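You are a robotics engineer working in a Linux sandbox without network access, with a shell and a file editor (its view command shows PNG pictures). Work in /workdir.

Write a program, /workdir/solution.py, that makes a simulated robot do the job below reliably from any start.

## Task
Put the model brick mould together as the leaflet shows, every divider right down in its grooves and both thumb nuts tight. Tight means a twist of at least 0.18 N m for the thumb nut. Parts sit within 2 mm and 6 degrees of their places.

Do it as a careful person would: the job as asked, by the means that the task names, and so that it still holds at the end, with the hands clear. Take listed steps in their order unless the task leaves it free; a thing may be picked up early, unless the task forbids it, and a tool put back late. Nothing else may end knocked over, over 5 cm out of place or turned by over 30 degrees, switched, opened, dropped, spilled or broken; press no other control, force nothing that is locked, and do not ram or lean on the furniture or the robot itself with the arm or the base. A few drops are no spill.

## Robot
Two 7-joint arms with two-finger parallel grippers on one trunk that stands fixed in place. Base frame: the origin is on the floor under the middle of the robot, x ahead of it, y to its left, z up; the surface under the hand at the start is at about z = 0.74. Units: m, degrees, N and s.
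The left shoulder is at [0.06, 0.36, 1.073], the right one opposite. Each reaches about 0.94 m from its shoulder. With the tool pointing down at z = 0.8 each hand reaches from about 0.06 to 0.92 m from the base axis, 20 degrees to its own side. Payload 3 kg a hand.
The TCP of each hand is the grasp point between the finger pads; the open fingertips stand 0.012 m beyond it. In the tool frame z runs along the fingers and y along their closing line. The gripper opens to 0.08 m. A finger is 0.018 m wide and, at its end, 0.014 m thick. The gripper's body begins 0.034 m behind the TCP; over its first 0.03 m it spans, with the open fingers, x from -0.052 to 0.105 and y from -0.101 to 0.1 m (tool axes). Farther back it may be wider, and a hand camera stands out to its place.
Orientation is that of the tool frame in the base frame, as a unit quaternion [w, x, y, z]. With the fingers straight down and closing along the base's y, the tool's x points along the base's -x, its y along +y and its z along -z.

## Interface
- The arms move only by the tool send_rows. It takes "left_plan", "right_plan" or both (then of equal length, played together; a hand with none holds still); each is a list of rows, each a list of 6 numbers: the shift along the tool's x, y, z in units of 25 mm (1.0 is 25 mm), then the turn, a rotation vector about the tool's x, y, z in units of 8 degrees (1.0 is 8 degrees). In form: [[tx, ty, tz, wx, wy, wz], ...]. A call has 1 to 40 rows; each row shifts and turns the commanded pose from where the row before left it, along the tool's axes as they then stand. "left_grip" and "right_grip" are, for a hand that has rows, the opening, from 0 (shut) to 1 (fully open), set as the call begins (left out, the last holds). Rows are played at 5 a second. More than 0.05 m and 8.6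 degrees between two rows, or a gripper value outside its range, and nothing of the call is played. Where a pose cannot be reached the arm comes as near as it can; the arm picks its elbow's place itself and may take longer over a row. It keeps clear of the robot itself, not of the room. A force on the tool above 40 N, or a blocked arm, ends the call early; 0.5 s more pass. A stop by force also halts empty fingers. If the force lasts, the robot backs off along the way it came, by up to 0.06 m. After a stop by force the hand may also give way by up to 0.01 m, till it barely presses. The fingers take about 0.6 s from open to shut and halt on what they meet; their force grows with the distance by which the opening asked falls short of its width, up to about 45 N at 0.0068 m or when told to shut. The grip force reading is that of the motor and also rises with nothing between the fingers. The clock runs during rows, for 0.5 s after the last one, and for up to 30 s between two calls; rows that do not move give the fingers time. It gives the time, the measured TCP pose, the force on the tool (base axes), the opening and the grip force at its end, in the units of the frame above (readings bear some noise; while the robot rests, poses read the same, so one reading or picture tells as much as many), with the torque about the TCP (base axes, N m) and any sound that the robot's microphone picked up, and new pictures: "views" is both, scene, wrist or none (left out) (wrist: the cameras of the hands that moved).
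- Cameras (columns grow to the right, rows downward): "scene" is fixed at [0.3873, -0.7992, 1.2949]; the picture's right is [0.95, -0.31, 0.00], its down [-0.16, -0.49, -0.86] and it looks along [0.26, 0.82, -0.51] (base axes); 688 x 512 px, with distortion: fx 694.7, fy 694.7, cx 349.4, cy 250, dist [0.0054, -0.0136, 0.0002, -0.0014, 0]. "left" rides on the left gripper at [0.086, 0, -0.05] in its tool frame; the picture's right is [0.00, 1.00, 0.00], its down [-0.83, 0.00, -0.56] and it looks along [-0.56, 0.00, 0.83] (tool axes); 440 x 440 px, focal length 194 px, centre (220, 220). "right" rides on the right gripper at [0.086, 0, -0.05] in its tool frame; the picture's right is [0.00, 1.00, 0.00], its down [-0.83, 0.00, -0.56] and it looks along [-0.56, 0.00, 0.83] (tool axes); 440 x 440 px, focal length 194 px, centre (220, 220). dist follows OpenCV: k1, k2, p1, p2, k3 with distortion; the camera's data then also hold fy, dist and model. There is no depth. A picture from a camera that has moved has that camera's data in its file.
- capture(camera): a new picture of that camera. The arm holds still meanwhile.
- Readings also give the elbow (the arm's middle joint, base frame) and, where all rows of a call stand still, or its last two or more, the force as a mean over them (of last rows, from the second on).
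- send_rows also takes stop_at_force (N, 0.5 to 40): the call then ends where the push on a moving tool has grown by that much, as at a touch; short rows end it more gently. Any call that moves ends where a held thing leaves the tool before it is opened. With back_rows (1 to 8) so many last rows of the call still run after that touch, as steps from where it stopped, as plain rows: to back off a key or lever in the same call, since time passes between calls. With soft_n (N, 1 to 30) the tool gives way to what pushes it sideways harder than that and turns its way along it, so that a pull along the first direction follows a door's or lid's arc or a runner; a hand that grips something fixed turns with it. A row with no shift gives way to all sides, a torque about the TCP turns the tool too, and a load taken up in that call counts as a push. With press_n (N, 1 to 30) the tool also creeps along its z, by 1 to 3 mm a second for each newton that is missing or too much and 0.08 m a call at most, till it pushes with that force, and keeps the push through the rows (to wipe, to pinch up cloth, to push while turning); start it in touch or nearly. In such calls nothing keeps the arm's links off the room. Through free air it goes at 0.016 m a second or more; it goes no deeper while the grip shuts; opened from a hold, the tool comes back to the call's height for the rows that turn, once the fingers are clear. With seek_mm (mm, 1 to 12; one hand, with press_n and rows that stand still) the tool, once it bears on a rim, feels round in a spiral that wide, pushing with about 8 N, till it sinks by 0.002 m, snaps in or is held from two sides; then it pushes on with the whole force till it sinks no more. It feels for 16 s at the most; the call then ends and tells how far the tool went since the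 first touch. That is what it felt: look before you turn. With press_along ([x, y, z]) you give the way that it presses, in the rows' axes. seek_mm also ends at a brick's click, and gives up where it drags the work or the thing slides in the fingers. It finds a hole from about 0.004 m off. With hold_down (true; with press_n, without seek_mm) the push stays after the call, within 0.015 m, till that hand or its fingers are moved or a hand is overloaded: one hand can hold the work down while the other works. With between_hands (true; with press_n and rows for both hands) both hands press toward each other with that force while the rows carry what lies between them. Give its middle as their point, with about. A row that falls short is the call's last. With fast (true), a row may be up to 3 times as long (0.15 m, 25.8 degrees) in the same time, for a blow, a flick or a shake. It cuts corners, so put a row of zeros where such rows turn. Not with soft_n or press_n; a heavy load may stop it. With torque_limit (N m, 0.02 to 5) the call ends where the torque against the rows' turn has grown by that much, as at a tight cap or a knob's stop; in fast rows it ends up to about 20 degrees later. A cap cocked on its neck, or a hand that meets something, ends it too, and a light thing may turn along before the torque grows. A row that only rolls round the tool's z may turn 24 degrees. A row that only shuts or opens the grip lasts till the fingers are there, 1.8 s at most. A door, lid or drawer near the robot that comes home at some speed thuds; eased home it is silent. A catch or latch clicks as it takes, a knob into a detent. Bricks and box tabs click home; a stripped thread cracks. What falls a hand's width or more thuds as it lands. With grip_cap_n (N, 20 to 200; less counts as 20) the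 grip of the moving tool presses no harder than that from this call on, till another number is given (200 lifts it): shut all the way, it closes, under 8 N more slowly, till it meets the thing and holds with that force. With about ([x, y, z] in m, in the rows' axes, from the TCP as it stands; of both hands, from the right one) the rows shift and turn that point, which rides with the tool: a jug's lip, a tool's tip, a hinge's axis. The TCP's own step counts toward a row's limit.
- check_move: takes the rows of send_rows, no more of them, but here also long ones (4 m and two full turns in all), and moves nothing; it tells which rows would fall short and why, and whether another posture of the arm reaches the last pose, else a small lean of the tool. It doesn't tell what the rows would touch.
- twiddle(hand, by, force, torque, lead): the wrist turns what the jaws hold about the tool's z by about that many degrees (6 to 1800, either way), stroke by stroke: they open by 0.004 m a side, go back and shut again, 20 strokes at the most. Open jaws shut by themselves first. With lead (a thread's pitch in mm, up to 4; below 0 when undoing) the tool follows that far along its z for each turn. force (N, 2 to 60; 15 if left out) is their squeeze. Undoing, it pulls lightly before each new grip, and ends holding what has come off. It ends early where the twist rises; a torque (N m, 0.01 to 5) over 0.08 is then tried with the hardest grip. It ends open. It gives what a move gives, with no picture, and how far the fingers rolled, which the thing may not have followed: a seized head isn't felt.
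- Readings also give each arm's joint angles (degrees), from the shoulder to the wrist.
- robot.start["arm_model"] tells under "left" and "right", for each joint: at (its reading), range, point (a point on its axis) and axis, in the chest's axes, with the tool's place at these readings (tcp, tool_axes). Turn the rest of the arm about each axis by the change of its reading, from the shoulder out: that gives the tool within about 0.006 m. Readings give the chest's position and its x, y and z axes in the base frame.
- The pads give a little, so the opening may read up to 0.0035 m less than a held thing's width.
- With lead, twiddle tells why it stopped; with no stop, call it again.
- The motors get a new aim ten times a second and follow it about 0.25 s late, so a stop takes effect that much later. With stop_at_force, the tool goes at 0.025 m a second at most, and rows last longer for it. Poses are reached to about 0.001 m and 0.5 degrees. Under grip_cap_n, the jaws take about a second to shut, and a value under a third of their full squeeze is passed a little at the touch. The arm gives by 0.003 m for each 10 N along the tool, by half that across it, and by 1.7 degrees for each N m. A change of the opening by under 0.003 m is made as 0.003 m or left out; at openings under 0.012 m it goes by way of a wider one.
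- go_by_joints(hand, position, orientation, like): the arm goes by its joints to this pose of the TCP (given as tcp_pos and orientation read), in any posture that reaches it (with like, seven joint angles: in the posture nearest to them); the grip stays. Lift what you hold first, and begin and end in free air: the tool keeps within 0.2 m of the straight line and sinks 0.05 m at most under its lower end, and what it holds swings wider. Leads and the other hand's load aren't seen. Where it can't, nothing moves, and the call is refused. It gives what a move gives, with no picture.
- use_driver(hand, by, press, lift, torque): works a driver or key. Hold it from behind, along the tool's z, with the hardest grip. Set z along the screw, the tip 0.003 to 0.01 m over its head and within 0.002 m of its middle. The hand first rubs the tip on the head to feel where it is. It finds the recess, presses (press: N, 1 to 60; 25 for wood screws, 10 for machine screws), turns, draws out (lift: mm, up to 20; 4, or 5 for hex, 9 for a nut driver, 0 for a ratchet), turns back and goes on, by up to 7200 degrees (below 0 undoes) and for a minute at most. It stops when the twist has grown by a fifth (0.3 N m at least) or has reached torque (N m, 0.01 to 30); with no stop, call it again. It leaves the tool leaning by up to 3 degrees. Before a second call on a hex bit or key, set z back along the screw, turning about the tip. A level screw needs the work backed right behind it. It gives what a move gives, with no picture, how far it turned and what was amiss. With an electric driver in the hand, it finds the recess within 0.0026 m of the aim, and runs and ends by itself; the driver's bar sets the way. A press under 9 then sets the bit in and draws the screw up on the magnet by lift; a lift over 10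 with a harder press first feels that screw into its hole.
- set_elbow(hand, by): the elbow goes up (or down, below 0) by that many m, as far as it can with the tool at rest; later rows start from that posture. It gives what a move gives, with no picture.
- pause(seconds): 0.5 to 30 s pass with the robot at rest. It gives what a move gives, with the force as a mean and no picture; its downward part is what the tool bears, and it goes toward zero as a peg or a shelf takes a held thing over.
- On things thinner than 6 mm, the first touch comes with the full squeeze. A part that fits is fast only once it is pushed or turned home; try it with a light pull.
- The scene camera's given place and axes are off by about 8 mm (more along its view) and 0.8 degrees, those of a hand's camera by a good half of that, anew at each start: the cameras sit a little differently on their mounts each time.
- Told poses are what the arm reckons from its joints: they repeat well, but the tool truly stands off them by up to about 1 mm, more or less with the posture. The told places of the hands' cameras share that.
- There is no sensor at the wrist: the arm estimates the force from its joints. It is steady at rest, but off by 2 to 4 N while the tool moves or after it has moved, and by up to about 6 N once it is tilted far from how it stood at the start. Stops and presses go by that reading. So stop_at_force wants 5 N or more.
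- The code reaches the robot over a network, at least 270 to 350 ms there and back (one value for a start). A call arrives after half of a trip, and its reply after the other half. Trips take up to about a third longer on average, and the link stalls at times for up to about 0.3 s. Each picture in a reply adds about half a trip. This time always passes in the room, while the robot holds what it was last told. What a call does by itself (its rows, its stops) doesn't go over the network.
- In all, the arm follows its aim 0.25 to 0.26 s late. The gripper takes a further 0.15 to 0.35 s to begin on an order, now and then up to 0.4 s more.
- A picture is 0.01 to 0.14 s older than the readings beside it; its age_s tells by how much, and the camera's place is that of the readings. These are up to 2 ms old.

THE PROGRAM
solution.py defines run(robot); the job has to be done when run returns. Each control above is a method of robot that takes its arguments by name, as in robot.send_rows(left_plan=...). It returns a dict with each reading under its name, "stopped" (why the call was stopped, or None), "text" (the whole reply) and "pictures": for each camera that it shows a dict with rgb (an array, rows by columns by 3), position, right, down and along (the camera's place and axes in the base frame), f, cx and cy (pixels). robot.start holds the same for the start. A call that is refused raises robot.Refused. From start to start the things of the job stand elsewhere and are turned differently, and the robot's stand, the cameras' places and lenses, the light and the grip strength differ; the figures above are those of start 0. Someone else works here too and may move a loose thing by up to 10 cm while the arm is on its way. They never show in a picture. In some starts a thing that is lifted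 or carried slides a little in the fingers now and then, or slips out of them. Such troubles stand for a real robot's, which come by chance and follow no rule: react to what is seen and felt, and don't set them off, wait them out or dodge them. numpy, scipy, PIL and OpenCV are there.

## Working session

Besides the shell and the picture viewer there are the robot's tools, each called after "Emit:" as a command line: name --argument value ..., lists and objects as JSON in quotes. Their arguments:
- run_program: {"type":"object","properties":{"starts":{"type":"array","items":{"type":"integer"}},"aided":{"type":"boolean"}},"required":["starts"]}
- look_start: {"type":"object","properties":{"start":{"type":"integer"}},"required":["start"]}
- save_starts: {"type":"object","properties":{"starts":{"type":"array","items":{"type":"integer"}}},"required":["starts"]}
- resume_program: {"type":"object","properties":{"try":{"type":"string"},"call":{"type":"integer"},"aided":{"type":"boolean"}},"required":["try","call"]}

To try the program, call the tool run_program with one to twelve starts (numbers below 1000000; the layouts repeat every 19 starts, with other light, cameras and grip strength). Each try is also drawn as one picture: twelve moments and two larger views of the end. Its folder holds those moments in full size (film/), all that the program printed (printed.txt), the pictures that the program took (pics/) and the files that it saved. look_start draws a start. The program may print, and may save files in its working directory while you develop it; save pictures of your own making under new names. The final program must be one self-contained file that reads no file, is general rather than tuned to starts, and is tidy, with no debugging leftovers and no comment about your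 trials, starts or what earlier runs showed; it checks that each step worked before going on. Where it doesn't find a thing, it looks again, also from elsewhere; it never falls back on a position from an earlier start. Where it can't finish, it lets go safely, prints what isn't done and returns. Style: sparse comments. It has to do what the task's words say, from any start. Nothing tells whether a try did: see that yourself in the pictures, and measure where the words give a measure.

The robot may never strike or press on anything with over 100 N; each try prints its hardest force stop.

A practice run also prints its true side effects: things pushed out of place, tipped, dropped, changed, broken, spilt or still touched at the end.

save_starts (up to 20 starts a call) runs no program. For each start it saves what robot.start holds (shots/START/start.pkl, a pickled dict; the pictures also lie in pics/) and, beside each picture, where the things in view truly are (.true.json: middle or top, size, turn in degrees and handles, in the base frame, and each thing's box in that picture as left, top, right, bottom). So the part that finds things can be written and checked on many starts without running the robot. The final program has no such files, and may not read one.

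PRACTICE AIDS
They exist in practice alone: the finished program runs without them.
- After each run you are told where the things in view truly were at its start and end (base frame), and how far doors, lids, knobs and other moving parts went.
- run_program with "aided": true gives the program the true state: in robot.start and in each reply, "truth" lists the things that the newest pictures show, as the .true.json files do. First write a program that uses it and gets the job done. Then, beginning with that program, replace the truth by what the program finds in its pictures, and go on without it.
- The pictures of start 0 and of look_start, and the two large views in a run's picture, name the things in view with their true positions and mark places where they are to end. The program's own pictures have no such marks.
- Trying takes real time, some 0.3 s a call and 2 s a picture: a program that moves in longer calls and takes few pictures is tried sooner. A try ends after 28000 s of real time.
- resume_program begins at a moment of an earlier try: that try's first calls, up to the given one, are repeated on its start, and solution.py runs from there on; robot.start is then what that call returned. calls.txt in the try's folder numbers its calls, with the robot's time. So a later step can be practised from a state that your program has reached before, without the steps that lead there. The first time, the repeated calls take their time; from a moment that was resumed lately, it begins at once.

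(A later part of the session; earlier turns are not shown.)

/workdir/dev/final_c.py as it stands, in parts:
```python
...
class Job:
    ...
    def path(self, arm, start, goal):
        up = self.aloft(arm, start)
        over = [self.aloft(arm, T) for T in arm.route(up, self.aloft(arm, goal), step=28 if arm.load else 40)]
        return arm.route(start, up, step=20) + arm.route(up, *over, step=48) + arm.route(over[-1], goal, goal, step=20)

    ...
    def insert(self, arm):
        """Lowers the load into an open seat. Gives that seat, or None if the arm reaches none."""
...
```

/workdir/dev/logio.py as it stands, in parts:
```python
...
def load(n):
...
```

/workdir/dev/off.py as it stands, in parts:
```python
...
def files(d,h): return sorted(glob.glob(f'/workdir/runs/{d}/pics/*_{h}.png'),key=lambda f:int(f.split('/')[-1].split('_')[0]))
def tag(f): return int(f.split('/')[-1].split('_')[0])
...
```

```bash
cd /workdir && cmp solution.py dev/final_c.py && echo same && wc -l solution.py src/*.py && cat src/g_job.py
```

```text
same
  1787 solution.py
    65 src/a_geo.py
   225 src/b_shape.py
   297 src/c_view.py
   271 src/d_find.py
   162 src/e_arm.py
   176 src/f_plan.py
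   629 src/g_job.py
  3612 total


# ---------------------------------------------------------------- the job

CENTRE = np.array([680.0, 40, 750])
BENCH = np.array([470.0, 30, TABLE])
PLATE_Z = TABLE + 2
# N m asked in each go at a nut. The reading is rough, so it is well over 0.18 unless the fingers slip first.
TORQUES = [0.3] * 9 + [0.2] * 7
LEAD = 1.25
SCREWING_Z = PLATE_Z + DECK + DIVIDER.bounds[1, 2] + 19


class Job:
    def __init__(self, robot):
        self.robot = robot
        self.arms = [Arm(robot, 'right'), Arm(robot, 'left')]
        self.plate = self.leaflet = None
        self.fixed = [(DESK, shift(z=TABLE))]
        self.loose, self.built = [], []
        self.todo = list(SEATS)
        self.last_seen, self.missed, self.unmet = None, [], []

    def mould(self):
        if self.plate is None:
            return []
        return [(PLATE, self.plate)] + [(shape, self.plate @ T) for shape, T in self.built]

    def things(self, but=None):
        return self.fixed + self.mould() + [t for t in self.loose if t is not but]

    def seats(self, shape):
        return [T for s, T in self.todo if s is shape]

    def known(self, shape):
        return [t for t in self.loose if t.shape is shape]

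    def spine_sways(self):
        """The spine may lean in its groove until a divider holds it."""
        shapes = [shape for shape, _ in self.built]
        return SPINE in shapes and DIVIDER not in shapes

    def other(self, arm):
        return self.arms[arm is self.arms[0]]

    # ---- moving about

    def aloft(self, arm, hand):
        """The nearest pose at which hand and load clear everything on the table."""
        bodies = hand_at(hand, 80) + ([(arm.load.shape, hand @ arm.load.pose)] if arm.load else [])
        X = np.concatenate([apply(T, corners(b)) for s, T in bodies for b in s.boxes])
        top = max([TABLE + 57] + [apply(T, s.corners)[:, 2].max() for s, T in self.things() if s is not LEAFLET])
        move = shift(z=max(0, top + 15 - X[:, 2].min()))
        if self.leaflet is not None:
            move[0, 3] = -max(0, apply(inv(self.leaflet) @ move, X)[:, 0].max() + 12) / self.leaflet[0, 0]
        return move @ hand

    def path(self, arm, start, goal):
        up = self.aloft(arm, start)
        over = [self.aloft(arm, T) for T in arm.route(up, self.aloft(arm, goal), step=28 if arm.load else 40)]
        return arm.route(start, up, step=20) + arm.route(up, *over, step=48) + arm.route(over[-1], goal, goal, step=20)

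    def travel(self, arm, goal, grip=None):
        if arm.wound_up() and not arm.can_follow(self.path(arm, arm.aim, goal)):
            arm.unwind()
        poses = self.path(arm, arm.aim, goal)
        leg = 4 if max(slant(T @ DOWN) for T in poses) > 35 else 40
        for i in range(0, len(poses), leg):
            arrived = arm.play(poses[i:i + leg], grip=grip)
            arm.tuck()
            if not arrived:
                raise Setback(f'the {arm.name} hand did not get there')

    def park(self, arm):
        if norm((arm.aim - arm.home)[:3, 3]) > 20:
            self.travel(arm, arm.home)

    def look_from(self, arm, hand, grip=None):
        """Takes a picture from as near this pose as the arm gets."""
        self.park(self.other(arm))
        excess = wrap(arm.posture(hand)[3] - arm.middle_yaw(hand))
        hand = shift(*hand[:3, 3]) @ turn('z', np.clip(excess, -140, 140) - excess) @ frame(hand[:3, :3])
        hand = self.aloft(arm, hand)
        for _ in range(60):
            if arm.slack(hand) < 12:
                hand = shift(*(5 * (arm.shoulder - hand[:3, 3]) / norm((arm.shoulder - hand[:3, 3])[:2]))[:2]) @ hand
        self.travel(arm, hand, grip)
        return arm.look()

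    def survey(self, arm, centre, distance):
        yaws = sorted((-75, 0, 75), key=lambda yaw: abs(yaw - arm.posture(arm.aim)[3]))
        yaws = [yaws[0], 0, -yaws[0]] if yaws[0] else [75, 0, -75]
        target, grip = [*centre[:2], TABLE + 10], None if arm.load else 80
        return [self.look_from(arm, viewpoint(target, yaw, distance), grip) for yaw in yaws]

    # ---- finding things

    def fit_mould(self, views, pose, doubt, others=()):
        pose = upright(*pose[:2, 3], PLATE_Z, heading(pose))
        swaying = int(self.spine_sways())
        others = [*self.loose, *others, *((shape, pose @ T) for shape, T in self.built[:swaying])]
        return align(views, [(PLATE, np.eye(4)), *self.built[swaying:]], pose, others, pose,
                     [doubt, doubt, 0.7, 0.1, 0.1, doubt / 2.5], (12, 5) if doubt > 2 else (5,))

    def register(self, view, doubt, others=()):
        """Corrects the picture's pose so that the mould appears where it is believed to be."""
        fit = self.fit_mould([view], self.plate, doubt, others)
        view.drift = inv(view.tool) @ self.plate @ inv(fit.pose) @ view.hand
        return fit.quality > 0.12

    def find_mould(self, arm):
        """Looks for the plate afresh, from further off."""
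        for shift_by, yaw in ((0, 0), (-60, 40), (60, -40)):
            view = self.look_from(arm, viewpoint(CENTRE + [0, shift_by, 0], yaw, 330))
            view.load = [tuple(arm.load)] if arm.load else []
            score, pose = find_slab([view], PLATE, 'mould', CENTRE, 300)
            fit = self.fit_mould([view], pose if pose[:3, 0] @ self.plate[:3, 0] > 0 else pose @ HALF, 4)
            note('mould', fit.pose[:3, 3], heading(fit.pose), score, fit.quality)  # dbg
            if score > 0.5 and fit.quality > 0.1:
                self.plate = fit.pose
                return
        raise Setback('the mould plate is not to be seen')

    def set_up(self, arm):
        """Learns how this hand's camera sits, from the fingers and the plate. Gives the wide picture."""
        for attempt in range(4):
            arm.mount = MOUNT
            wide = self.look_from(arm, viewpoint(CENTRE + [0, 50 * (-1) ** attempt * (attempt > 1), 0], 0, 330), 80)
            arm.table_colour = np.log(np.median(wide.smooth[:120], (0, 1)) + 4)
            rough_mount(wide)
            score, plate = find_slab([wide], PLATE, 'grey', CENTRE, 300)
            if score < 0.5:
                continue
            self.plate = plate = self.fit_mould([wide], plate, 4).pose
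            s = -arm.side
            views = [self.look_from(arm, viewpoint(plate[:3, 3] + [x, s * y, 16], s * yaw, distance, pitch), gap)
                     for x, y, yaw, distance, pitch, gap in ((-20, 0, 0, 190, 0, 80), (-20, -40, -45, 190, -10, 40),
                                                             (0, -40, 30, 160, -25, 80), (0, -40, 90, 170, -25, 80))]
            match_readings([wide, *views])
            self.plate = self.fit_mould([wide], plate, 4).pose
            for view in views:
                self.register(view, 5)
            plate = calibrate(views, self.plate)
            arm.bias += plate[2, 3] - PLATE_Z
            arm.aim = views[-1].tool
            fits = [self.fit_mould([view], plate, 0.5) for view in views]
            note('setup', arm.name, score, plate[:3, 3], heading(plate), untwist(inv(MOUNT) @ arm.mount), arm.skew, np.array([f.quality for f in fits]))  # dbg
            if min(f.quality for f in fits) > 0.1:
                self.plate = fits[0].pose
                return wide
        raise Setback('the mould plate is not to be seen')

    def collect(self, views, shapes, centre, radius, tidy=False):
        """Adds the missing parts of these shapes that the pictures show to the loose ones."""
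        for tint in dict.fromkeys(shape.tint for shape in shapes):
            kinds = [shape for shape in PARTS if shape.tint == tint and self.seats(shape)]
            missing = sum(len(self.seats(s)) - len(self.known(s)) for s in kinds)
            if missing > 0:
                self.loose += find_parts(views, kinds, centre, radius, self.things(), missing, tidy)

    def confirm(self, views, centre, radius):
        """Forgets the loose parts about the centre that the pictures no longer show in their places."""
        for part in [t for t in self.loose if norm((t.middle - centre)[:2]) < radius]:
            others = self.things(part)
            quality = refine(views, *part, others, 2, lies_level(*part, others)).quality
            note('  confirm', part.shape.name, part.middle, quality)  # dbg
            if quality < 0.25:
                self.loose.remove(part)

    def explore(self):
        pictures, boards = [], []
        for arm in self.arms:
            self.park(self.other(arm))
            wide = self.set_up(arm)
            pictures.append(wide)
            self.leaflet = find_leaflet(pictures, self.plate)[1]
            near = self.plate[:3, 3] + [0, 285 * arm.side, 0]
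            near[0] = 710
            views = self.survey(arm, near, 270)
            pictures += views
            score, board = find_slab(views, BOARD, 'wood', near, 200)
            fit = align(views, [(BOARD, np.eye(4))], board, [], board, [3, 3, 0.3, 0.05, 0.05, 1.5])
            note('board', score, fit.pose[:3, 3], heading(fit.pose), fit.quality)  # dbg
            if score > 0.5:
                self.fixed.append((BOARD, upright(*fit.pose[:2, 3], TABLE, heading(fit.pose))))
            boards.append((views, fit.pose[:3, 3]))
        self.leaflet = find_leaflet(pictures, self.plate)[1]
        self.fixed.append((LEAFLET, self.leaflet))
        note('leaflet', self.leaflet[:3, 3], heading(self.leaflet))  # dbg
        for views, centre in boards[::-1]:
            self.collect(views, PARTS[1:] + PARTS[:1], centre, 170, True)
        self.fixed += [(HOLDERS[t.shape], t.pose) for t in self.loose if in_holder(*t)]

    def search(self, shape, enough):
        """Looks round the table, beginning where the part was last, till enough of its kind are known."""
        y = self.plate[1, 3]
        places = [(self.last_seen, 210)] * (self.last_seen is not None)
        places += [(T[:3, 3], 270) for s, T in self.fixed if s is BOARD][::-1 if shape in HOLDERS else 1]
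        places += [(self.plate[:3, 3], 240)] + [(np.array([480, y + dy, 0]), 270) for dy in (0, -280, 280)]
        places += [(np.array([700, y + dy, 0]), 270) for dy in (-480, 480)]
        for centre, distance in places:
            if len(self.known(shape)) >= enough:
                break
            note('search', shape.name, centre)  # dbg
            arm = self.arms[int(centre[1] > 20)]
            views = self.survey(arm, centre, distance)
            self.confirm(views, centre, 0.6 * distance)
            self.collect(views, [shape, *PARTS], centre, 0.7 * distance)
            if shape is SPINE and not self.known(SPINE) and norm((centre - self.plate[:3, 3])[:2]) < 70:
                self.plate = self.fit_mould(views, self.plate, 4).pose
                pose = spine_on_plate(views, self.plate, self.things())
                self.loose += [Thing(SPINE, pose)] * (pose is not None)
        self.last_seen = None

    def lose(self, part, why):
        self.loose.remove(part)
        self.last_seen = part.middle
        raise Setback(f'the {part.shape.name} {why}')

    # ---- handling

    def pick(self, arm, part, grasp):
        shape, others = part.shape, self.things(part)
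        level = lies_level(shape, part.pose, others)
        hand = part.pose @ grasp.reach
        above = upright(*hand[:3, 3] + [0, 0, 60], arm.posture(hand)[3]) @ DOWN
        for back in (62, 0):
            views = [self.look_from(arm, above @ shift(-back), max(grasp.opening, 40))]
            first = refine(views, shape, part.pose, others, 3.5 if level else 2, level)
            note('pick', shape.name, arm.name, views[0].tag, level, 'q %.2f' % first.quality, offset(shape, part.pose, first.pose), 'hand', arm.posture(hand), 'open', grasp.opening, grasp.hold[:3, 3])  # dbg
            if first.quality > 0.2:
                break
        if first.quality < 0.12:
            self.lose(part, 'is not where it was')
        self.travel(arm, first.pose @ grasp.reach @ shift(z=-28), grasp.opening)
        views.append(arm.look())
        second = refine(views[1:], shape, first.pose, others, 2, level)
        both = refine(views, shape, first.pose, others, 1.5, level)
        note('  near', 'q %.2f %.2f' % (second.quality, both.quality), offset(shape, first.pose, second.pose), offset(shape, first.pose, both.pose))  # dbg
        if second.quality < 0.15 or apart(shape, first.pose, second.pose) > 4:
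            self.lose(part, 'has been moved')
        rival = better_reading(views, shape, both, others, level)
        if rival is not None and shape.long:  # seen from straight above, grooves are easily mistaken
            hover = arm.aim
            rival = better_reading(self.survey(arm, part.middle, 220), shape, both, others)
            self.travel(arm, hover, grasp.opening)
        if rival is not None:
            part.pose = rival
            raise Setback(f'the {shape.name} lies the other way round')
        moved, part.pose = apart(shape, part.pose, both.pose), both.pose
        hand = part.pose @ grasp.reach
        if moved > 4 and (clearance(hand_at(hand, grasp.opening), others) < 0.3 or arm.slack(hand) < 2):
            raise Setback(f'the {shape.name} needs another grasp')
        arm.move(hand @ shift(z=-22), step=10)
        left = arm.feel(hand @ shift(z=-4 * grasp.thin), 3)
        if grasp.thin and left < 4:
            left = arm.feel(shift(z=-1) @ hand, 0.8)
        held = left < 4 and arm.shut(grasp.width)
        note('  shut', arm.pose[2, 3] - hand[2, 3], arm.gap)  # dbg
        if not held:
            arm.grip(grasp.opening)
            self.missed += [hand]
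            self.lose(part, 'was missed')
        self.loose.remove(part)
        self.missed = []
        arm.load, arm.grasp = Thing(shape, inv(grasp.hold)), grasp

    def drag(self, part):
        plan, self.missed = best_drag(self.arms, part, self.things(part)), []
        if plan is None:
            self.lose(part, 'is out of reach')
        arm, hand, way = plan
        self.park(self.other(arm))
        self.travel(arm, shift(z=22) @ hand, 0)
        arm.feel(shift(z=-4) @ hand)
        note('drag', part.shape.name, arm.name, arm.posture(hand), way[:3, 3], 'left %.1f' % (arm.pose - hand)[2, 3])  # dbg
        arm.go(way @ arm.aim, step=3, press_n=7, press_along=(-arm.aim[2, :3]).tolist())
        arm.move(shift(z=25) @ arm.aim, step=6)
        part.pose = way @ part.pose
        self.lose(part, 'had to be pulled into the open')

    def measure_load(self, arm, view):
        """Finds how the part sits in the fingers, where it may have slid or swung."""
        shape, view.load = arm.load.shape, []
        pose = view.hand @ inv(arm.grasp.hold)
        pivot = view.hand @ shift(z=6) @ turn('y', np.degrees(np.arctan2(-view.hand[2, 0], -view.hand[2, 2])))
        sideways = 0.4 + arm.grasp.thin + 2 * (not arm.grasp.fitting)
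< truncated lines 299-352 >
...r _ in range(4):
            taken = self.best_take(giver, giver.load.shape, giver.grasp, tried)[1]
            if taken is None:
                break
            tried.append(taken.hold)
            poses = [pose for pose in meetings(giver, taker, given, taken.hold, BENCH + [30, 0, 130])
                     if all(norm(untwist(inv(T) @ pose @ taken.hold)[3:]) > 25 for T in self.unmet)]
            for pose in poses[:12]:
                hands = ((giver, given, (0, -130)), (taker, taken.hold, (-150, 0)))
                pose = shift(z=max((self.aloft(arm, pose @ T) - pose @ T)[2, 3] for arm, T, _ in hands)) @ pose
                if all(arm.can_follow(arm.route(arm.aim, *(pose @ T @ shift(z=z) for z in way), step=400))
                       for arm, T, way in hands):
                    self.unmet.append(pose @ taken.hold)
                    return taken, pose
        self.unmet = []
        raise Setback('the hands cannot meet')

    def hand_over(self, giver):
        taker, shape = self.other(giver), giver.load.shape
        aside = frame(giver.aim[:3, :3], BENCH + [30, 270 * giver.side, 0])
        self.travel(giver, self.aloft(giver, aside))
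        for arm in self.arms:
            if arm.wound_up():
                arm.unwind()
        self.measure_load(giver, giver.look())
        taken, pose = self.plan_meeting(giver)
        given = inv(giver.load.pose)
        note('meet', giver.posture(pose @ given), taker.posture(pose @ taken.hold), taken.hold[:3, 3])  # dbg
        self.travel(giver, pose @ given)
        view = giver.look()
        self.measure_load(giver, view)
        pose = view.hand @ giver.load.pose
        fingers, views = hand_at(view.hand, giver.gap), []
        self.travel(taker, pose @ taken.hold @ shift(z=-150), taken.opening)
        for back in (70, 26):
            taker.move(pose @ taken.hold @ shift(z=-back), step=20)
            views.append(taker.look())
            fit = align(views, [(shape, np.eye(4))], pose, fingers, pose @ shift(*shape.middle), [2.5] * 3 + [1.5] * 3)
            note('  take', views[-1].tag, offset(shape, pose, fit.pose), 'q %.2f' % fit.quality)  # dbg
            if fit.quality < 0.15:
                raise Setback(f'the {shape.name} is not seen in the other hand')
            pose = fit.pose
        taker.move(pose @ taken.hold @ shift(z=-20), step=10)
        held = taker.feel(pose @ taken.hold, 3) < 4 and taker.shut(taken.width)
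        note('  taken', taker.gap, taker.reply[taker.name + '_ft_force'])  # dbg
        if not held:
            taker.grip(taken.opening)
            raise Setback(f'the {shape.name} was missed in the other hand')
        giver.let_go(min(80, giver.grasp.width + 12))
        taker.load, taker.grasp, self.unmet = Thing(shape, inv(taken.hold)), taken, []
        giver.move(giver.aim @ shift(z=-30), step=8)
        giver.move(giver.aim @ shift(z=-100))
        self.park(giver)

    def insert(self, arm):
        """Lowers the load into an open seat. Gives that seat, or None if the arm reaches none."""
        shape = arm.load.shape
        self.park(self.other(arm))

        def goal(height):
            return shift(z=height) @ self.plate @ place @ inv(arm.load.pose)

        for _ in range(4):
            options = seatings(arm, shape, arm.grasp.hold, self.plate, self.seats(shape))
            if not options:
                return None
            _, seat, place = options[0]
            over = self.aloft(arm, goal(shape.entry + 15))
            self.travel(arm, max((over @ shift(x) for x in (25, 12, 0)), key=lambda T: min(arm.slack(T), 8)))
            views = [arm.look()]
            if not self.measure_both(arm, views):
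                self.find_mould(arm)
                continue
            arm.move(self.aloft(arm, goal(0)), step=12)
            if arm.feel(goal(shape.entry + 4), 5, 9) > 3 or not self.measure_both(arm, [*views, arm.look()]):
                self.find_mould(arm)
                continue
            arm.move(goal(shape.entry + 2), step=3)
            arm.feel(goal(-2), force=12)
            for sway in (1.8, 3.2, None):
                view = arm.look(False)
                self.measure_both(arm, [view])
                error = apply(inv(self.plate) @ view.hand @ arm.load.pose, shape.middle) - apply(place, shape.middle)
                note('  depth', error, 'F', arm.reply[arm.name + '_ft_force'])  # dbg
                if error[2] < (8.3 if shape is NUT else 1.4 if sway else 5) and norm(error[:2]) < 3:
                    return seat
                if sway:
                    self.wiggle(arm, shift(*-np.clip(self.plate[:2, :2] @ error[:2], -3, 3)) @ arm.aim, sway)
            arm.move(shift(z=shape.entry + 6 - error[2]) @ arm.aim, step=4)
            self.find_mould(arm)
        raise Setback(f'the {shape.name} does not go in')

    def wiggle(self, arm, hand, sway):
        """Presses lightly while working the part to and fro along the plate."""
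        across = 0.3 + 0.3 * sway
        angle = np.degrees(0.8 / arm.load.shape.lever[2])
        centre = upright(*(hand @ arm.load.pose)[:3, 3], heading(self.plate))
        moves = [upright(sway * np.sin(a), across * np.sin(5 * a), 0, angle * np.sin(3 * a))
                 for a in np.linspace(0, 2 * np.pi, 40)]
        arm.play([centre @ T @ inv(centre) @ hand for T in moves], press_n=9, press_along=(-arm.aim[2, :3]).tolist())

    def right_spine(self):
        """Nudges a leaning spine upright with a fingertip's edge."""
        seat, unseen = SEATS[0][1], 0
        for _ in range(6):
            hands = [(arm, self.plate @ T @ shift(15, 0, 75) @ DOWN) for arm in self.arms for T in (np.eye(4), HALF)]
            arm, hand = min(hands, key=lambda h: strain(*h) + norm((h[0].aim - h[1])[:3, 3]) / 20)
            pose = self.judge([self.look_from(arm, hand, 80)], SPINE, seat)
            if pose is None or apart(SPINE, self.plate @ seat, pose, foot=True) > 6:
                unseen += 1
                if unseen == 3:
                    self.built = [(s, T) for s, T in self.built if s is not SPINE]
                    self.todo.insert(0, SEATS[0])
                    self.last_seen = self.plate[:3, 3]
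                    raise Setback('the spine has left its groove')
                self.find_mould(arm)
                continue
            top = apply(inv(self.plate) @ pose, [0, 0, 29])
            if abs(top[1]) < 2.5:
                return
            side, away = np.sign(top[1]), np.sign(self.plate[0, 1])
            face = 3 / np.tan(np.radians(35 if side != away else 55))
            edge = self.plate @ shift(19, side * (abs(top[1]) + 2.5 + face), top[2] - 3)
            tips = [edge @ turn('x', 35 * away) @ DOWN @ shift(0, 54 * away, -12) @ T for T in (np.eye(4), HALF)]
            arm, tip = min(itertools.product(self.arms, tips), key=lambda h: strain(*h))
            note('nudge', arm.name, top, arm.posture(tip))  # dbg
            self.look_from(arm, shift(z=25) @ tip, 80)
            across = shift(*self.plate[:3, 1] * -side * abs(top[1]))
            arm.move(shift(z=4) @ tip, step=10)
            arm.go(tip, across @ tip, shift(z=6) @ across @ tip, step=1, stop_at_force=12)
        raise Setback('the spine does not stand upright')

    def tighten(self, arm, seat, opening):
        """Runs the nut down till it has resisted twice in a row, each time followed by a short harder turn.

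        The hand creeps as it works, so it is set back over the stud again and again, clear of the end divider.
        """
        arm.load, resisted = None, 0
        for call, torque in enumerate(TORQUES):
            if call or slant(arm.aim @ DOWN) > 1.5 or arm.aim[2, 3] < SCREWING_Z:
                arm.grip(opening)
                arm.go(upright(*(self.plate @ seat)[:2, 3], SCREWING_Z, arm.posture(arm.aim)[3]) @ DOWN, step=2)
            if arm.twiddle(by=300, lead=LEAD, force=15 if call < 2 else 60, torque=torque):
                arm.twiddle(by=50, force=60, torque=0.45)
                resisted += 1
            else:
                resisted = 0
            if resisted == 2:
                return True
        return False

    def judge(self, views, shape, seat):
        """Pose of the part at a seat as the pictures show it against the mould, or None if it isn't there."""
        dump(self, 'judge', views[0].arm, views, shape, seat)  # dbg
        if not all([self.register(view, 2.5, [(shape, self.plate @ seat)] * (shape is not SPINE)) for view in views]):
            return None
        pose, rest = self.plate @ seat, [(s, T) for s, T in self.mould() if not (s is shape is SPINE)]
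        sigma = np.r_[0.7, 0.7, 2.5, np.minimum(np.degrees(2 / shape.lever[:2]), 3), np.degrees(0.7 / shape.lever[2])]
        leans = (0, -12, 12) if shape is SPINE else (0,)
        starts = [pose @ shift(z=2) @ turn('x', lean) @ shift(z=-2) for lean in leans]
        fits = [align(views, [(shape, np.eye(4))], T, rest, T @ shift(*shape.middle), sigma) for T in starts]
        fit = max(fits, key=lambda f: f.evidence)
        note('judge', shape.name, views[0].tag, offset(shape, pose, fit.pose), 'apart %.1f q' % apart(shape, pose, fit.pose), [round(float(f.quality), 2) for f in fits], *versus(views[-1], self.plate, shape, fit.pose))  # dbg
        rival = better_reading(views, shape, fit, rest) if shape.long and len(views) > 1 else None
        return rival if rival is not None else fit.pose if fit.quality > 0.1 else None

    def inspect(self, arm, shape, seat):
        """Judges the seat from where the hand is and from the side; twice, as the plate may have slid."""
        for _ in range(2):
            yaw, target = arm.posture(arm.aim)[3], apply(self.plate @ seat, shape.middle)
            yaw += 80 if yaw < arm.middle_yaw(arm.aim) else -80
            views = [arm.look(), self.look_from(arm, viewpoint(target, yaw, 130, -10), 80)]
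            fit = self.fit_mould(views, self.plate, 4, [(shape, self.plate @ seat)])
            if fit.quality > 0.12:
                self.plate = fit.pose
                pose = self.judge(views, shape, seat)
                if pose is not None:
                    return pose
            self.find_mould(arm)
            self.look_from(arm, viewpoint(apply(self.plate @ seat, shape.middle), 0, 130, -10))
        self.last_seen = (self.plate @ seat)[:3, 3]
        raise Setback(f'the {shape.name} is not in its seat')

    def finish(self, arm, seat):
        """Lets go of the part in its seat, tightens it if it is a nut, and checks that it sits right."""
        shape = arm.load.shape
        opening = widest(arm.aim, arm.grasp.width, self.mould(), (5, 3, 1.75))[0]
        tight = shape is not NUT or self.tighten(arm, seat, opening)
        arm.let_go(opening)
        arm.move(arm.aim @ shift(z=-28), step=7)
        pose = self.inspect(arm, shape, seat)
        if apart(shape, self.plate @ seat, pose, foot=shape is SPINE) > 2.2 or not tight:
            self.loose.append(Thing(shape, pose))
            raise Setback(f'the {shape.name} is not right down')
        self.todo = [(s, T) for s, T in self.todo if T is not seat]
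        self.built.insert(0 if shape is SPINE else len(self.built), (shape, seat))

    def advance(self, shape):
        """Fits one part of this kind, or brings it a step nearer to that."""
        seats = self.seats(shape)
        if self.spine_sways():
            self.right_spine()
        self.search(shape, len(seats) if self.last_seen is not None else 1)
        parts = self.known(shape)
        if not parts:
            raise Setback(f'a {shape.name} is not to be found')
        part = min(parts, key=lambda t: norm(t.middle - self.plate[:3, 3]))
        others = self.things(part)

        def doubt(arm, grasp):
            hands = [part.pose @ grasp.reach @ T for T in (np.eye(4), HALF)]
            return sum(60 for T in self.missed for hand in hands if norm(untwist(inv(T) @ hand)) < 14)

        direct, passed = best_pick(self.arms, part, others, doubt, self.plate, seats), None
        stands = shape not in HOLDERS and any(slant(part.pose @ twin) < 20 for twin in shape.twins)
        if not direct and not stands and (shape is NUT or part.middle[0] < BENCH[0] + 60):
            passed = best_pick(self.arms, part, others,
                               lambda arm, grasp: doubt(arm, grasp) + self.best_take(arm, shape, grasp)[0])
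        plan = direct or passed or best_pick(self.arms, part, others, doubt)
        if not plan or (len(self.missed) > 2 and not in_holder(*part)):
            return self.drag(part)
        arm, grasp = plan
        note('==', shape.name, arm.name, 'direct' if direct else 'pass' if passed else 'stage', arm.reply['time'])  # dbg
        threaded = [T for T in seats if shape is NUT and apart(NUT, self.plate @ T @ shift(z=4), part.pose) < 8]
        self.pick(arm, part, grasp)
        if threaded:
            return self.finish(arm, threaded[0])
        arm.move(shift(z=18) @ arm.aim, step=6)
        if passed:
            self.hand_over(arm)
            arm = self.other(arm)
        seat = self.insert(arm) if direct or passed else None
        if seat is None:
            self.put_down(arm)
        else:
            self.finish(arm, seat)

    def recover(self):
        """Gets both hands empty and clear."""
        for arm in sorted(self.arms, key=lambda a: a.load is not None):
            arm.tuck()
            if arm.load and not arm.holds(arm.grasp.width):
                self.last_seen, arm.load = arm.pose[:3, 3], None
            if slant(arm.aim @ DOWN) > 35 and not arm.load:
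                arm.go(arm.aim @ shift(z=-100), step=15)
                self.park(arm)
            if arm.load:
                self.put_down(arm)

    def build(self):
        self.explore()
        tries = collections.Counter()
        while self.todo:
            shape = self.todo[0][0]
            tries[len(self.todo)] += 1
            if tries[len(self.todo)] > 24:
                raise Setback(f'the {shape.name} could not be fitted')
            try:
                self.recover()
                self.advance(shape)
            except (Setback, self.robot.Refused) as setback:
                note('!!', setback)  # dbg
                print(setback)

    def leave(self):
        """Puts down what is held and takes both hands away."""
        for _ in range(4):
            try:
                self.recover()
                for arm in self.arms:
                    self.park(arm)
                return
            except (Setback, self.robot.Refused) as setback:
                print(setback)


def run(robot):
    robot = Recorder(robot)  # dbg
    job = Job(robot)
    job = hook(job)  # dbg
    try:
        job.build()
    except (Setback, robot.Refused) as trouble:
        print('Giving up:', trouble)
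    job.leave()
    if job.todo:
        print('Not done:', ', '.join(shape.name for shape, _ in job.todo))
    else:
        print('The mould is together and both nuts are tight.')
```

```bash
cd /workdir && cat dev/off.py && ls && ls -d */ | head -60
```

```text
import sys,json,glob,types; sys.path.insert(0,'/workdir/dev')
from st import *
def files(d,h): return sorted(glob.glob(f'/workdir/runs/{d}/pics/*_{h}.png'),key=lambda f:int(f.split('/')[-1].split('_')[0]))
def tag(f): return int(f.split('/')[-1].split('_')[0])
def view(arm,f,gap):
    p=json.load(open(f[:-3]+'json')); p['rgb']=cv2.imread(f)[...,::-1].copy(); arm.gap=gap; arm.pose=np.eye(4); v=m.View(arm,p); v.tag=tag(f); v.truth=None; return v
def setup(d,h):
    F=[f for f in files(d,h) if tag(f)>0]; arm=types.SimpleNamespace(name=h,mount=m.MOUNT,skew=np.zeros(6),bias=0.0)
    job=m.Job.__new__(m.Job); job.built=[]; job.loose=[]; job.fixed=[(m.DESK,m.shift(z=740))]
    wide=view(arm,F[0],80); arm.table_colour=np.log(np.median(wide.smooth[:120],(0,1))+4); m.rough_mount(wide)
    job.plate=job.fit_mould([wide],m.find_slab([wide],m.PLATE,'grey',m.CENTRE,300)[1],4).pose
    V=[view(arm,f,g) for f,g in zip(F[1:5],(80,40,80,80))]
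    for v in V: job.register(v,5)
    plate=m.calibrate(V,job.plate); arm.bias+=plate[2,3]-m.PLATE_Z; job.plate=job.fit_mould(V[:1],plate,0.5).pose
    return job,arm,{tag(f):f for f in F}
if __name__=='__main__':
    m.note=lambda *a:print(*a); m.offset=lambda shape,A,B: np.r_[m.apply(m.inv(A)@B,shape.middle)-shape.middle,m.untwist(m.inv(A)@B)[3:]]; m.versus=lambda *a:[]
    job,arm,F=setup('036_start1020','left'); print(job.plate[:3,3],m.heading(job.plate))
    seat=m.SEATS[0][1]
    for tg in (((73,14),(76,80)),((82,80),(84,80)),((73,14),),((76,80),),((82,80),),((84,80),)):
        V=[view(arm,F[t],g) for t,g in tg]; fit=job.fit_mould(V,job.plate,4,[(m.SPINE,job.plate@seat)]); print(tg,'plate q %.2f'%fit.quality, 'reg',[round(job.fit_mould([v],fit.pose,2.5).quality,2) for v in V]); job.plate=fit.pose
        print(' ->',job.judge(V,m.SPINE,seat) is not None)
    for tg in ((89,91,94),):
        V=[view(arm,F[t],80) for t in tg]; job.plate=job.fit_mould(V,job.plate,4).pose; m.spine_on_plate(V,job.plate,job.things())
__pycache__
dev
m1.png
m2.png
m3.png
m4.png
pics
runs
shots
solution.py
src
src_v1
src_v2
src_v3
src_v4
src_v5
src_v6
start0
tab.py
__pycache__/
dev/
pics/
runs/
shots/
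src/
src_v1/
src_v2/
src_v3/
src_v4/
src_v5/
src_v6/
start0/
```

```bash
cd /workdir && cat runs/036_start1020/printed.txt | head -50; grep -n "def spine_on_plate" -A42 src/d_find.py; grep -n "def align" -B2 -A75 src/c_view.py
```

```text
the spine is not in its seat
a spine is not to be found
a spine is not to be found
a spine is not to be found
a spine is not to be found
a spine is not to be found
a spine is not to be found
a spine is not to be found
a spine is not to be found
a spine is not to be found
a spine is not to be found
a spine is not to be found
a spine is not to be found
a spine is not to be found
a spine is not to be found
a spine is not to be found
a spine is not to be found
a spine is not to be found
a spine is not to be found
a spine is not to be found
a spine is not to be found
a spine is not to be found
a spine is not to be found
a spine is not to be found
Giving up: the spine could not be fitted
Not done: spine, rail, rail, divider, divider, divider, divider, divider, bar, bar, nut, nut
207:def spine_on_plate(views, plate, known):
208-    """The spine shares the plate's colour, so there it is sought by its edges alone. Gives its pose, or None."""
209-    starts = [(upright(0, y, DECK + (2 if roll else 14.5), yaw), roll)
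210-              for roll, y, yaw in itertools.product((0, 90), range(-48, 49, 16), range(-30, 31, 15))]
211-    starts += [(shift(0, y - roll / 4, DECK + 9), roll) for y in (-25, 0, 25) for roll in (-45, -20, 0, 20, 45)]
212-    fits = [align(views, [(SPINE, np.eye(4))], plate @ T @ turn('x', roll) @ shift(*-SPINE.middle), known, plate @ T,
213-                  [3, 8, 1.5, 3, 0.5, 7], (16, 6)) for T, roll in starts]
214-    poses = [T for fit in sorted(fits, key=lambda f: -f.quality)[:16] for T in flips(SPINE, fit.pose)]
215-    score, pose = max(ways_round(views, SPINE, poses, known, 108), key=lambda w: w[0])
216-    note('on plate', score, apply(pose, SPINE.middle), slant(pose))  # dbg
217-    return refine(views, SPINE, pose, known, 2, False).pose if score > 30 else None
218-
219-
220-def credible(shape, fit, others):
221-    """Whether the part is where this fit has it. A fair fit must also rest neither in mid-air nor inside something."""
222-    X = apply(fit.pose, shape.skin + shape.middle)
223-    inside = max((depth(apply(inv(T), X), s.boxes) < -1.5).mean() for s, T in others if s not in HOLDERS.values())
224-    rests = inside < 0.2 and clearance([(shape, fit.pose)], others) < 4
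225-    printed = shape.tint == 'grey' and clearance([(shape, fit.pose)], [(s, T) for s, T in others if s is LEAFLET]) < 10
226-    return fit.quality > (0.33 if rests else 0.6) and not printed
227-
228-
229-def read_part(views, shape, poses, others, tidy):
230-    """The fit that the edges bear out best, from these rough poses."""
231-    fit = best_reading(views, shape, poses, others, 3, tidy)
232-    poses = [T for T in flips(shape, fit.pose) if slant(T) < 20 or not tidy]
233-    if shape.long:
234-        ways = ways_round(views, shape, poses, others)
235-        note('  ways', [(round(v), round(slant(T)), round((inv(P) @ T)[0, 3])) for (v, T), P in zip(ways, poses)])  # dbg
236-        poses = [max(ways, key=lambda w: w[0])[1]]
237-    return best_reading(views, shape, poses, others, 2, tidy)
238-
239-
240-def find_parts(views, shapes, centre, radius, known, count, tidy=False):
241-    """Up to so many parts of these shapes of one tint about the centre, apart from the known things.
242-
243-    With `tidy` they are taken to stand upright.
244-    """
245-    X = lattice((*(centre[:2] - radius), TABLE + 1), (*(centre[:2] + radius), TABLE + 78), 2.5)
246-    pixels, found = [view.project(X).astype(np.float32) for view in views], []
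247-    open_ = np.all([apply(inv(T), X)[..., 0] < -3 for s, T in known if s is LEAFLET] + [X[..., 2] > 0], 0)
248-    for _ in range(count + 2):
249-        stains = [stain(view, shapes[0].tint, known) for view in views]
249-
250-
251:def align(views, pieces, pose, others, pivot, sigma, sweeps=(12, 5)):
252-    """Fits the pose of a rigid group of shapes to the pictures.
253-
254-    `sigma` is the doubt about that pose, as a twist of the frame `pivot`. Each sweep searches so many
255-    pixels wide; least squares on the nearest edges then gives the last tenths.
256-    """
257-    sigma, local, state = np.array(sigma, float), inv(pivot) @ pose, np.zeros(6)
258-    rng = np.random.default_rng(1)
259-
260-    def gather(reach, sweep):
261-        here = pivot @ twist(state)
262-        group = [(shape, here @ local @ T) for shape, T in pieces]
263-        rows = [(np.zeros((1, 6)), np.zeros((1, 4 * reach + 1 if sweep else 2)), [1e-6])]
264-        for view, (k, (shape, T)) in itertools.product(views, enumerate(group)):
265-            X, uv, n, rim, share = view.outline(shape, T, [*group[:k], *group[k + 1:], *others])
266-            if not len(X):
267-                continue
268-            J = jacobian(view.pull(X, n), X, here)
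269-            if sweep:
270-                alike = [(s, S) for s, S in (*group, *others) if s.tint == shape.tint]
271-                rim[rim] = ~view.shows((uv + 2 * n)[rim], alike)
272-                rows.append((J, view.merits(uv, n, rim, shape.tint, reach), share))
273-            else:
274-                rows.append((J, np.array(view.snap_to_edges(uv, n, reach)).T, share))
275-        return [np.concatenate(c) for c in zip(*rows)]
276-
277-    for reach in sweeps:
278-        J, merit, share = gather(reach, True)
279-        some = rng.choice(len(J), 500, p=share / share.sum())
280-        J, merit = J[some].astype(np.float32), merit[some]
281-        blurred = [cv2.blur(merit, (w, 1)) for w in (reach | 1, reach // 2 | 1, 3)] + [merit] * 3
282-
283-        def score(d, level):
284-            at = np.clip(d.astype(np.float32) @ J.T * 2 + 2 * reach + 0.5, 0, 4 * reach).astype(int)
285-            return blurred[level][np.arange(500), at].mean(1) - 0.012 * (((state + d) / sigma) ** 2).sum(1)
286-
287-        spread = np.minimum(sigma, reach / (np.abs(J).mean(0) + 1e-6) / 3)
288-        first = np.r_[np.zeros((1, 6)), rng.normal(size=(1500, 6)) * spread * 1.2]
289-        state = untwist(twist(state) @ twist(anneal(score, first, spread / 2, rng)[0]))
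290-    for reach in (2.5, 2, 2):
291-        J, found, share = gather(reach, False)
292-        weight = share * trust(*found.T, reach)
293-        step = np.linalg.solve(np.diag(sigma ** -2) + J.T @ (J * weight[:, None]),
294-                               J.T @ (weight * found[:, 0]) - state / sigma ** 2)
295-        state = untwist(twist(state) @ twist(step))
296-    _, merit, share = gather(2, True)
297-    return Fit(pivot @ twist(state) @ local, share @ merit[:, 4], share @ merit[:, 4] / (share.sum() + 5))
```

```bash
cd /workdir && sed -n 60,140p runs/036_start1020/calls.txt | cut -c1-160; ls runs/036_start1020/pics/*.png | wc -l; cat dev/final.sh; cat dev/ed.py; nproc
```

```text
60 143.9 s capture
61 147.3 s send_rows
62 147.6 s capture
63 151.2 s send_rows
64 151.5 s capture
65 152.0 s capture
66 156.0 s send_rows
67 156.3 s capture
68 160.8 s send_rows
69 161.2 s capture
70 164.9 s send_rows
71 165.2 s capture
72 169.0 s send_rows
73 169.3 s capture
74 172.8 s send_rows
75 173.2 s capture
76 176.9 s send_rows
77 177.2 s capture
78 210.4 s send_rows
79 210.7 s capture
80 214.3 s send_rows
81 214.7 s capture
82 218.2 s send_rows
83 218.5 s capture
84 223.4 s send_rows
85 226.8 s send_rows
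86 227.1 s capture
87 230.7 s send_rows
88 231.0 s capture
89 234.6 s send_rows
90 234.9 s capture
91 240.1 s send_rows
92 243.7 s send_rows
93 244.0 s capture
94 247.4 s send_rows
95 247.7 s capture
96 251.2 s send_rows
97 251.5 s capture
98 284.5 s send_rows
99 284.8 s capture
100 288.4 s send_rows
101 288.7 s capture
102 291.9 s send_rows
103 292.2 s capture
104 302.1 s check_move
105 305.7 s send_rows
106 309.1 s send_rows
107 309.5 s capture
108 313.0 s send_rows
109 313.3 s capture
110 316.5 s send_rows
111 316.8 s capture
112 334.1 s send_rows
113 334.4 s check_move
114 337.8 s send_rows
115 338.1 s capture
116 341.7 s send_rows
117 342.0 s capture
118 345.6 s send_rows
119 345.9 s capture
120 364.7 s send_rows
121 368.1 s send_rows
122 368.5 s capture
123 372.1 s send_rows
124 372.4 s capture
125 376.0 s send_rows
126 376.3 s capture
127 386.6 s send_rows
128 390.0 s send_rows
129 390.3 s capture
130 393.9 s send_rows
131 395.2 s set_elbow
132 395.5 s capture
133 399.1 s send_rows
134 400.6 s set_elbow
135 400.9 s capture
136 416.6 s set_elbow
137 419.3 s send_rows
138 419.7 s capture
139 423.2 s send_rows
140 423.5 s capture
589
#!/bin/bash
cd /workdir; cat src/*.py | grep -v '# dbg$' > ${1:-solution.py}; python3 -m py_compile ${1:-solution.py}

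def sub(p,a,b,cnt=1):
    p='/workdir/src/'+p+'.py'; s=open(p).read(); assert a in s,(p,a); open(p,'w').write(s.replace(a,b,cnt))
def between(p,a,b,new):
    p='/workdir/src/'+p+'.py'; s=open(p).read(); i=s.index(a); j=s.index(b,i) if b else len(s); open(p,'w').write(s[:i]+new+s[j:])
2
```

```bash
cd /workdir && cat > dev/off2.py <<'E'
import sys; sys.path.insert(0,'/workdir/dev')
from off import *
for h in ('left','right'):
    for f in files('036_start1020',h):
        if 60<tag(f)<200:
            p=json.load(open(f[:-3]+'json')); o=np.array(p['position']); a=np.array(p['along']); t=(0.75-o[2])/a[2]
            print(h,tag(f),np.round(o,3),np.round(o+a*t,3))
E
python3 dev/off2.py; cat dev/st.py; grep -n "def ways_round" -A32 src/d_find.py
```

```text
left 64 [0.7 0.2 0.8] [0.7 0.2 0.8]
left 67 [0.7 0.2 0.8] [0.7 0.2 0.8]
left 70 [0.7 0.2 0.8] [0.7 0.2 0.8]
left 73 [0.7 0.2 0.8] [0.7 0.1 0.8]
left 76 [0.6 0.1 0.9] [0.7 0.1 0.8]
left 78 [0.5 0.  1. ] [0.7 0.  0.8]
left 81 [0.6 0.1 0.9] [0.7 0.1 0.8]
left 82 [0.6 0.1 0.9] [0.7 0.1 0.8]
left 84 [0.7 0.2 0.9] [0.7 0.1 0.8]
left 87 [0.5 0.  1. ] [0.7 0.  0.8]
left 89 [0.6 0.1 0.9] [0.7 0.1 0.8]
left 91 [0.7 0.  0.9] [0.7 0.1 0.8]
left 94 [0.6 0.1 0.9] [0.7 0.1 0.8]
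left 96 [0.7 0.2 0.9] [0.7 0.1 0.8]
left 99 [0.7 0.6 1. ] [0.7 0.4 0.8]
left 101 [0.6 0.4 1. ] [0.7 0.4 0.8]
left 103 [0.7 0.3 1. ] [0.7 0.4 0.8]
left 115 [ 0.7 -0.   0.9] [0.7 0.1 0.8]
left 117 [0.6 0.1 0.9] [0.7 0.1 0.8]
left 119 [0.7 0.3 0.9] [0.7 0.1 0.8]
left 122 [0.4 0.3 1. ] [0.5 0.1 0.8]
left 124 [0.3 0.1 1. ] [0.5 0.1 0.8]
left 126 [ 0.4 -0.   1. ] [0.5 0.1 0.8]
left 140 [0.4 0.3 1. ] [0.5 0.4 0.8]
left 142 [0.3 0.4 1. ] [0.5 0.4 0.8]
left 144 [0.4 0.6 1. ] [0.5 0.4 0.8]
left 156 [0.7 0.5 1. ] [0.7 0.6 0.8]
left 159 [0.5 0.6 1. ] [0.7 0.6 0.8]
left 162 [0.7 0.8 1. ] [0.7 0.6 0.8]
left 166 [0.7 0.6 1. ] [0.7 0.4 0.8]
left 168 [0.6 0.4 1. ] [0.7 0.4 0.8]
left 170 [0.7 0.3 1. ] [0.7 0.4 0.8]
left 181 [ 0.7 -0.   0.9] [0.7 0.1 0.8]
left 183 [0.6 0.1 0.9] [0.7 0.1 0.8]
left 185 [0.7 0.3 0.9] [0.7 0.1 0.8]
left 188 [0.4 0.3 1. ] [0.5 0.1 0.8]
left 190 [0.3 0.1 1. ] [0.5 0.1 0.8]
left 192 [ 0.4 -0.   1. ] [0.5 0.1 0.8]
right 107 [ 0.7 -0.3  1. ] [ 0.8 -0.2  0.8]
right 109 [ 0.6 -0.2  1. ] [ 0.8 -0.2  0.8]
right 111 [ 0.7 -0.   1. ] [ 0.8 -0.2  0.8]
right 131 [ 0.4 -0.3  1. ] [ 0.5 -0.2  0.8]
right 133 [ 0.3 -0.2  1. ] [ 0.5 -0.2  0.8]
right 135 [ 0.4 -0.   1. ] [ 0.5 -0.1  0.8]
right 148 [ 0.7 -0.5  1. ] [ 0.7 -0.4  0.8]
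right 150 [ 0.5 -0.4  1. ] [ 0.7 -0.4  0.8]
right 152 [ 0.7 -0.2  1. ] [ 0.7 -0.4  0.8]
right 173 [ 0.7 -0.3  1. ] [ 0.8 -0.2  0.8]
right 176 [ 0.6 -0.2  1. ] [ 0.8 -0.2  0.8]
right 178 [ 0.7 -0.   1. ] [ 0.8 -0.2  0.8]
right 196 [ 0.4 -0.3  1. ] [ 0.5 -0.2  0.8]
right 198 [ 0.3 -0.2  1. ] [ 0.5 -0.2  0.8]
import sys; sys.path.insert(0,'/workdir/dev')
from viz import *
m=lib(); np.set_printoptions(precision=1,suppress=True,linewidth=200)
SH={s.name:s for s in m.PARTS}
def rawlog(d):
    out=[]
    with open(d+'/log.pkl','rb') as f:
        while True:
            try: out.append(pickle.load(f))
            except EOFError: return out
def view_at(L,tag,arm,gap=None):
    r=L[tag][2]; (h,p),=r['pictures'].items()
    if gap is None: gap=next(L[i][2][h+'_finger_gap'] for i in range(tag,-1,-1) if h+'_finger_gap' in L[i][2])*1000
    q=next(L[i][2] for i in range(tag,-1,-1) if h+'_tcp_pos' in L[i][2]); w,*xyz=q[h+'_orientation']
    arm.pose=m.frame(m.Rotation.from_quat([*xyz,w]).as_matrix(),np.array(q[h+'_tcp_pos'])*1000-[0,0,arm.bias]); arm.gap=gap
    if not hasattr(arm,'skew'): arm.skew=np.zeros(6)
    v=m.View(arm,{**p,'rgb':cv2.imdecode(p['rgb'],1)}); v.tag=tag; v.truth=r.get('truth'); return v
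def states(d,L=None):
    L=L or rawlog(d); out=[]
    with open(d+'/state.pkl','rb') as f:
        while True:
            try: s=types.SimpleNamespace(**pickle.load(f))
            except EOFError: return out
            s.L=L; s.dir=d; s.start=int(d.split('start')[1]); out.append(s)
def revive(s):
    arm=types.SimpleNamespace(name=s.arm,mount=s.mount,bias=s.bias,skew=getattr(s,'skew',np.zeros(6)),table_colour=s.colour,grasp=m.Grasp(*s.grasp) if s.grasp else None,load=m.Thing(SH[s.shape],s.load) if s.load is not None else None)
    V=[]
    for tag,gap,ld in s.views:
        V.append(view_at(s.L,tag,arm,gap)); V[-1].load=[(SH[n],T) for n,T in ld]
    job=m.Job.__new__(m.Job); job.plate=s.plate; job.built=[(SH[n],T) for n,T in s.built]; job.loose=[m.Thing(SH[n],T) for n,T in s.loose]; job.fixed=[]
    return job,arm,V
m.dump=lambda *a,**k:None
RUNS=sorted(d for d in glob.glob('/workdir/runs/%s_start*'%__import__('os').environ.get('R','012')) if glob.glob(d+'/state.pkl'))
178:def ways_round(views, shape, poses, others, span=45):
179-    """How well a long part's ends, slots and notches show in each pose, slid along its length to suit them best."""
180-    slides, half, found = np.arange(-span, span + 0.1, 0.6), (shape.bounds[1] - shape.bounds[0]) / 2, []
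181-    for pose in poses:
182-        total = np.zeros(len(slides))
183-        for view in views:
184-            X, _, n, rim, share = view.outline(shape, pose, others)
185-            rim &= ~view.shows(view.project(X) + 2 * n, [(s, T) for s, T in others if s.tint == shape.tint])
186-            detail = (abs(apply(inv(pose), X) - shape.middle) < half - 0.1)[:, 1:].any(1)
187-            if detail.any():
188-                uv = view.project(X[detail] + slides[:, None, None] * pose[:3, 0])
189-                merit = np.array([view.merits(at, n[detail], rim[detail], shape.tint, 1)[:, 2] for at in uv])
190-                total += (merit * (lookup(view.blind.astype(np.float32), uv) == 0)) @ share[detail]
191-        found.append((total.max(), pose @ shift(slides[total.argmax()])))
192-    return found
193-
194-
195-def better_reading(views, shape, fit, others, level=False):
196-    """Another pose, turned round or slid along, that the pictures bear out clearly better than this fit, or None."""
197-    poses = flips(shape, fit.pose)
198-    if shape.long:
199-        (own, pose), *rivals = ways_round(views, shape, poses, others)
200-        note('  ways', round(own), round((inv(fit.pose) @ pose)[0, 3]), [round(v) for v, T in rivals])  # dbg
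201-        pose = max((own + 20, pose), *rivals, key=lambda w: w[0])[1]
202-        return pose if apart(shape, fit.pose, pose) > 8 else None
203-    rival = max((refine(views, shape, T, others, 1.5, level) for T in poses[1:]), key=lambda f: f.evidence, default=fit)
204-    return rival.pose if rival.evidence > 1.12 * fit.evidence else None
205-
206-
207-def spine_on_plate(views, plate, known):
208-    """The spine shares the plate's colour, so there it is sought by its edges alone. Gives its pose, or None."""
209-    starts = [(upright(0, y, DECK + (2 if roll else 14.5), yaw), roll)
210-              for roll, y, yaw in itertools.product((0, 90), range(-48, 49, 16), range(-30, 31, 15))]
```

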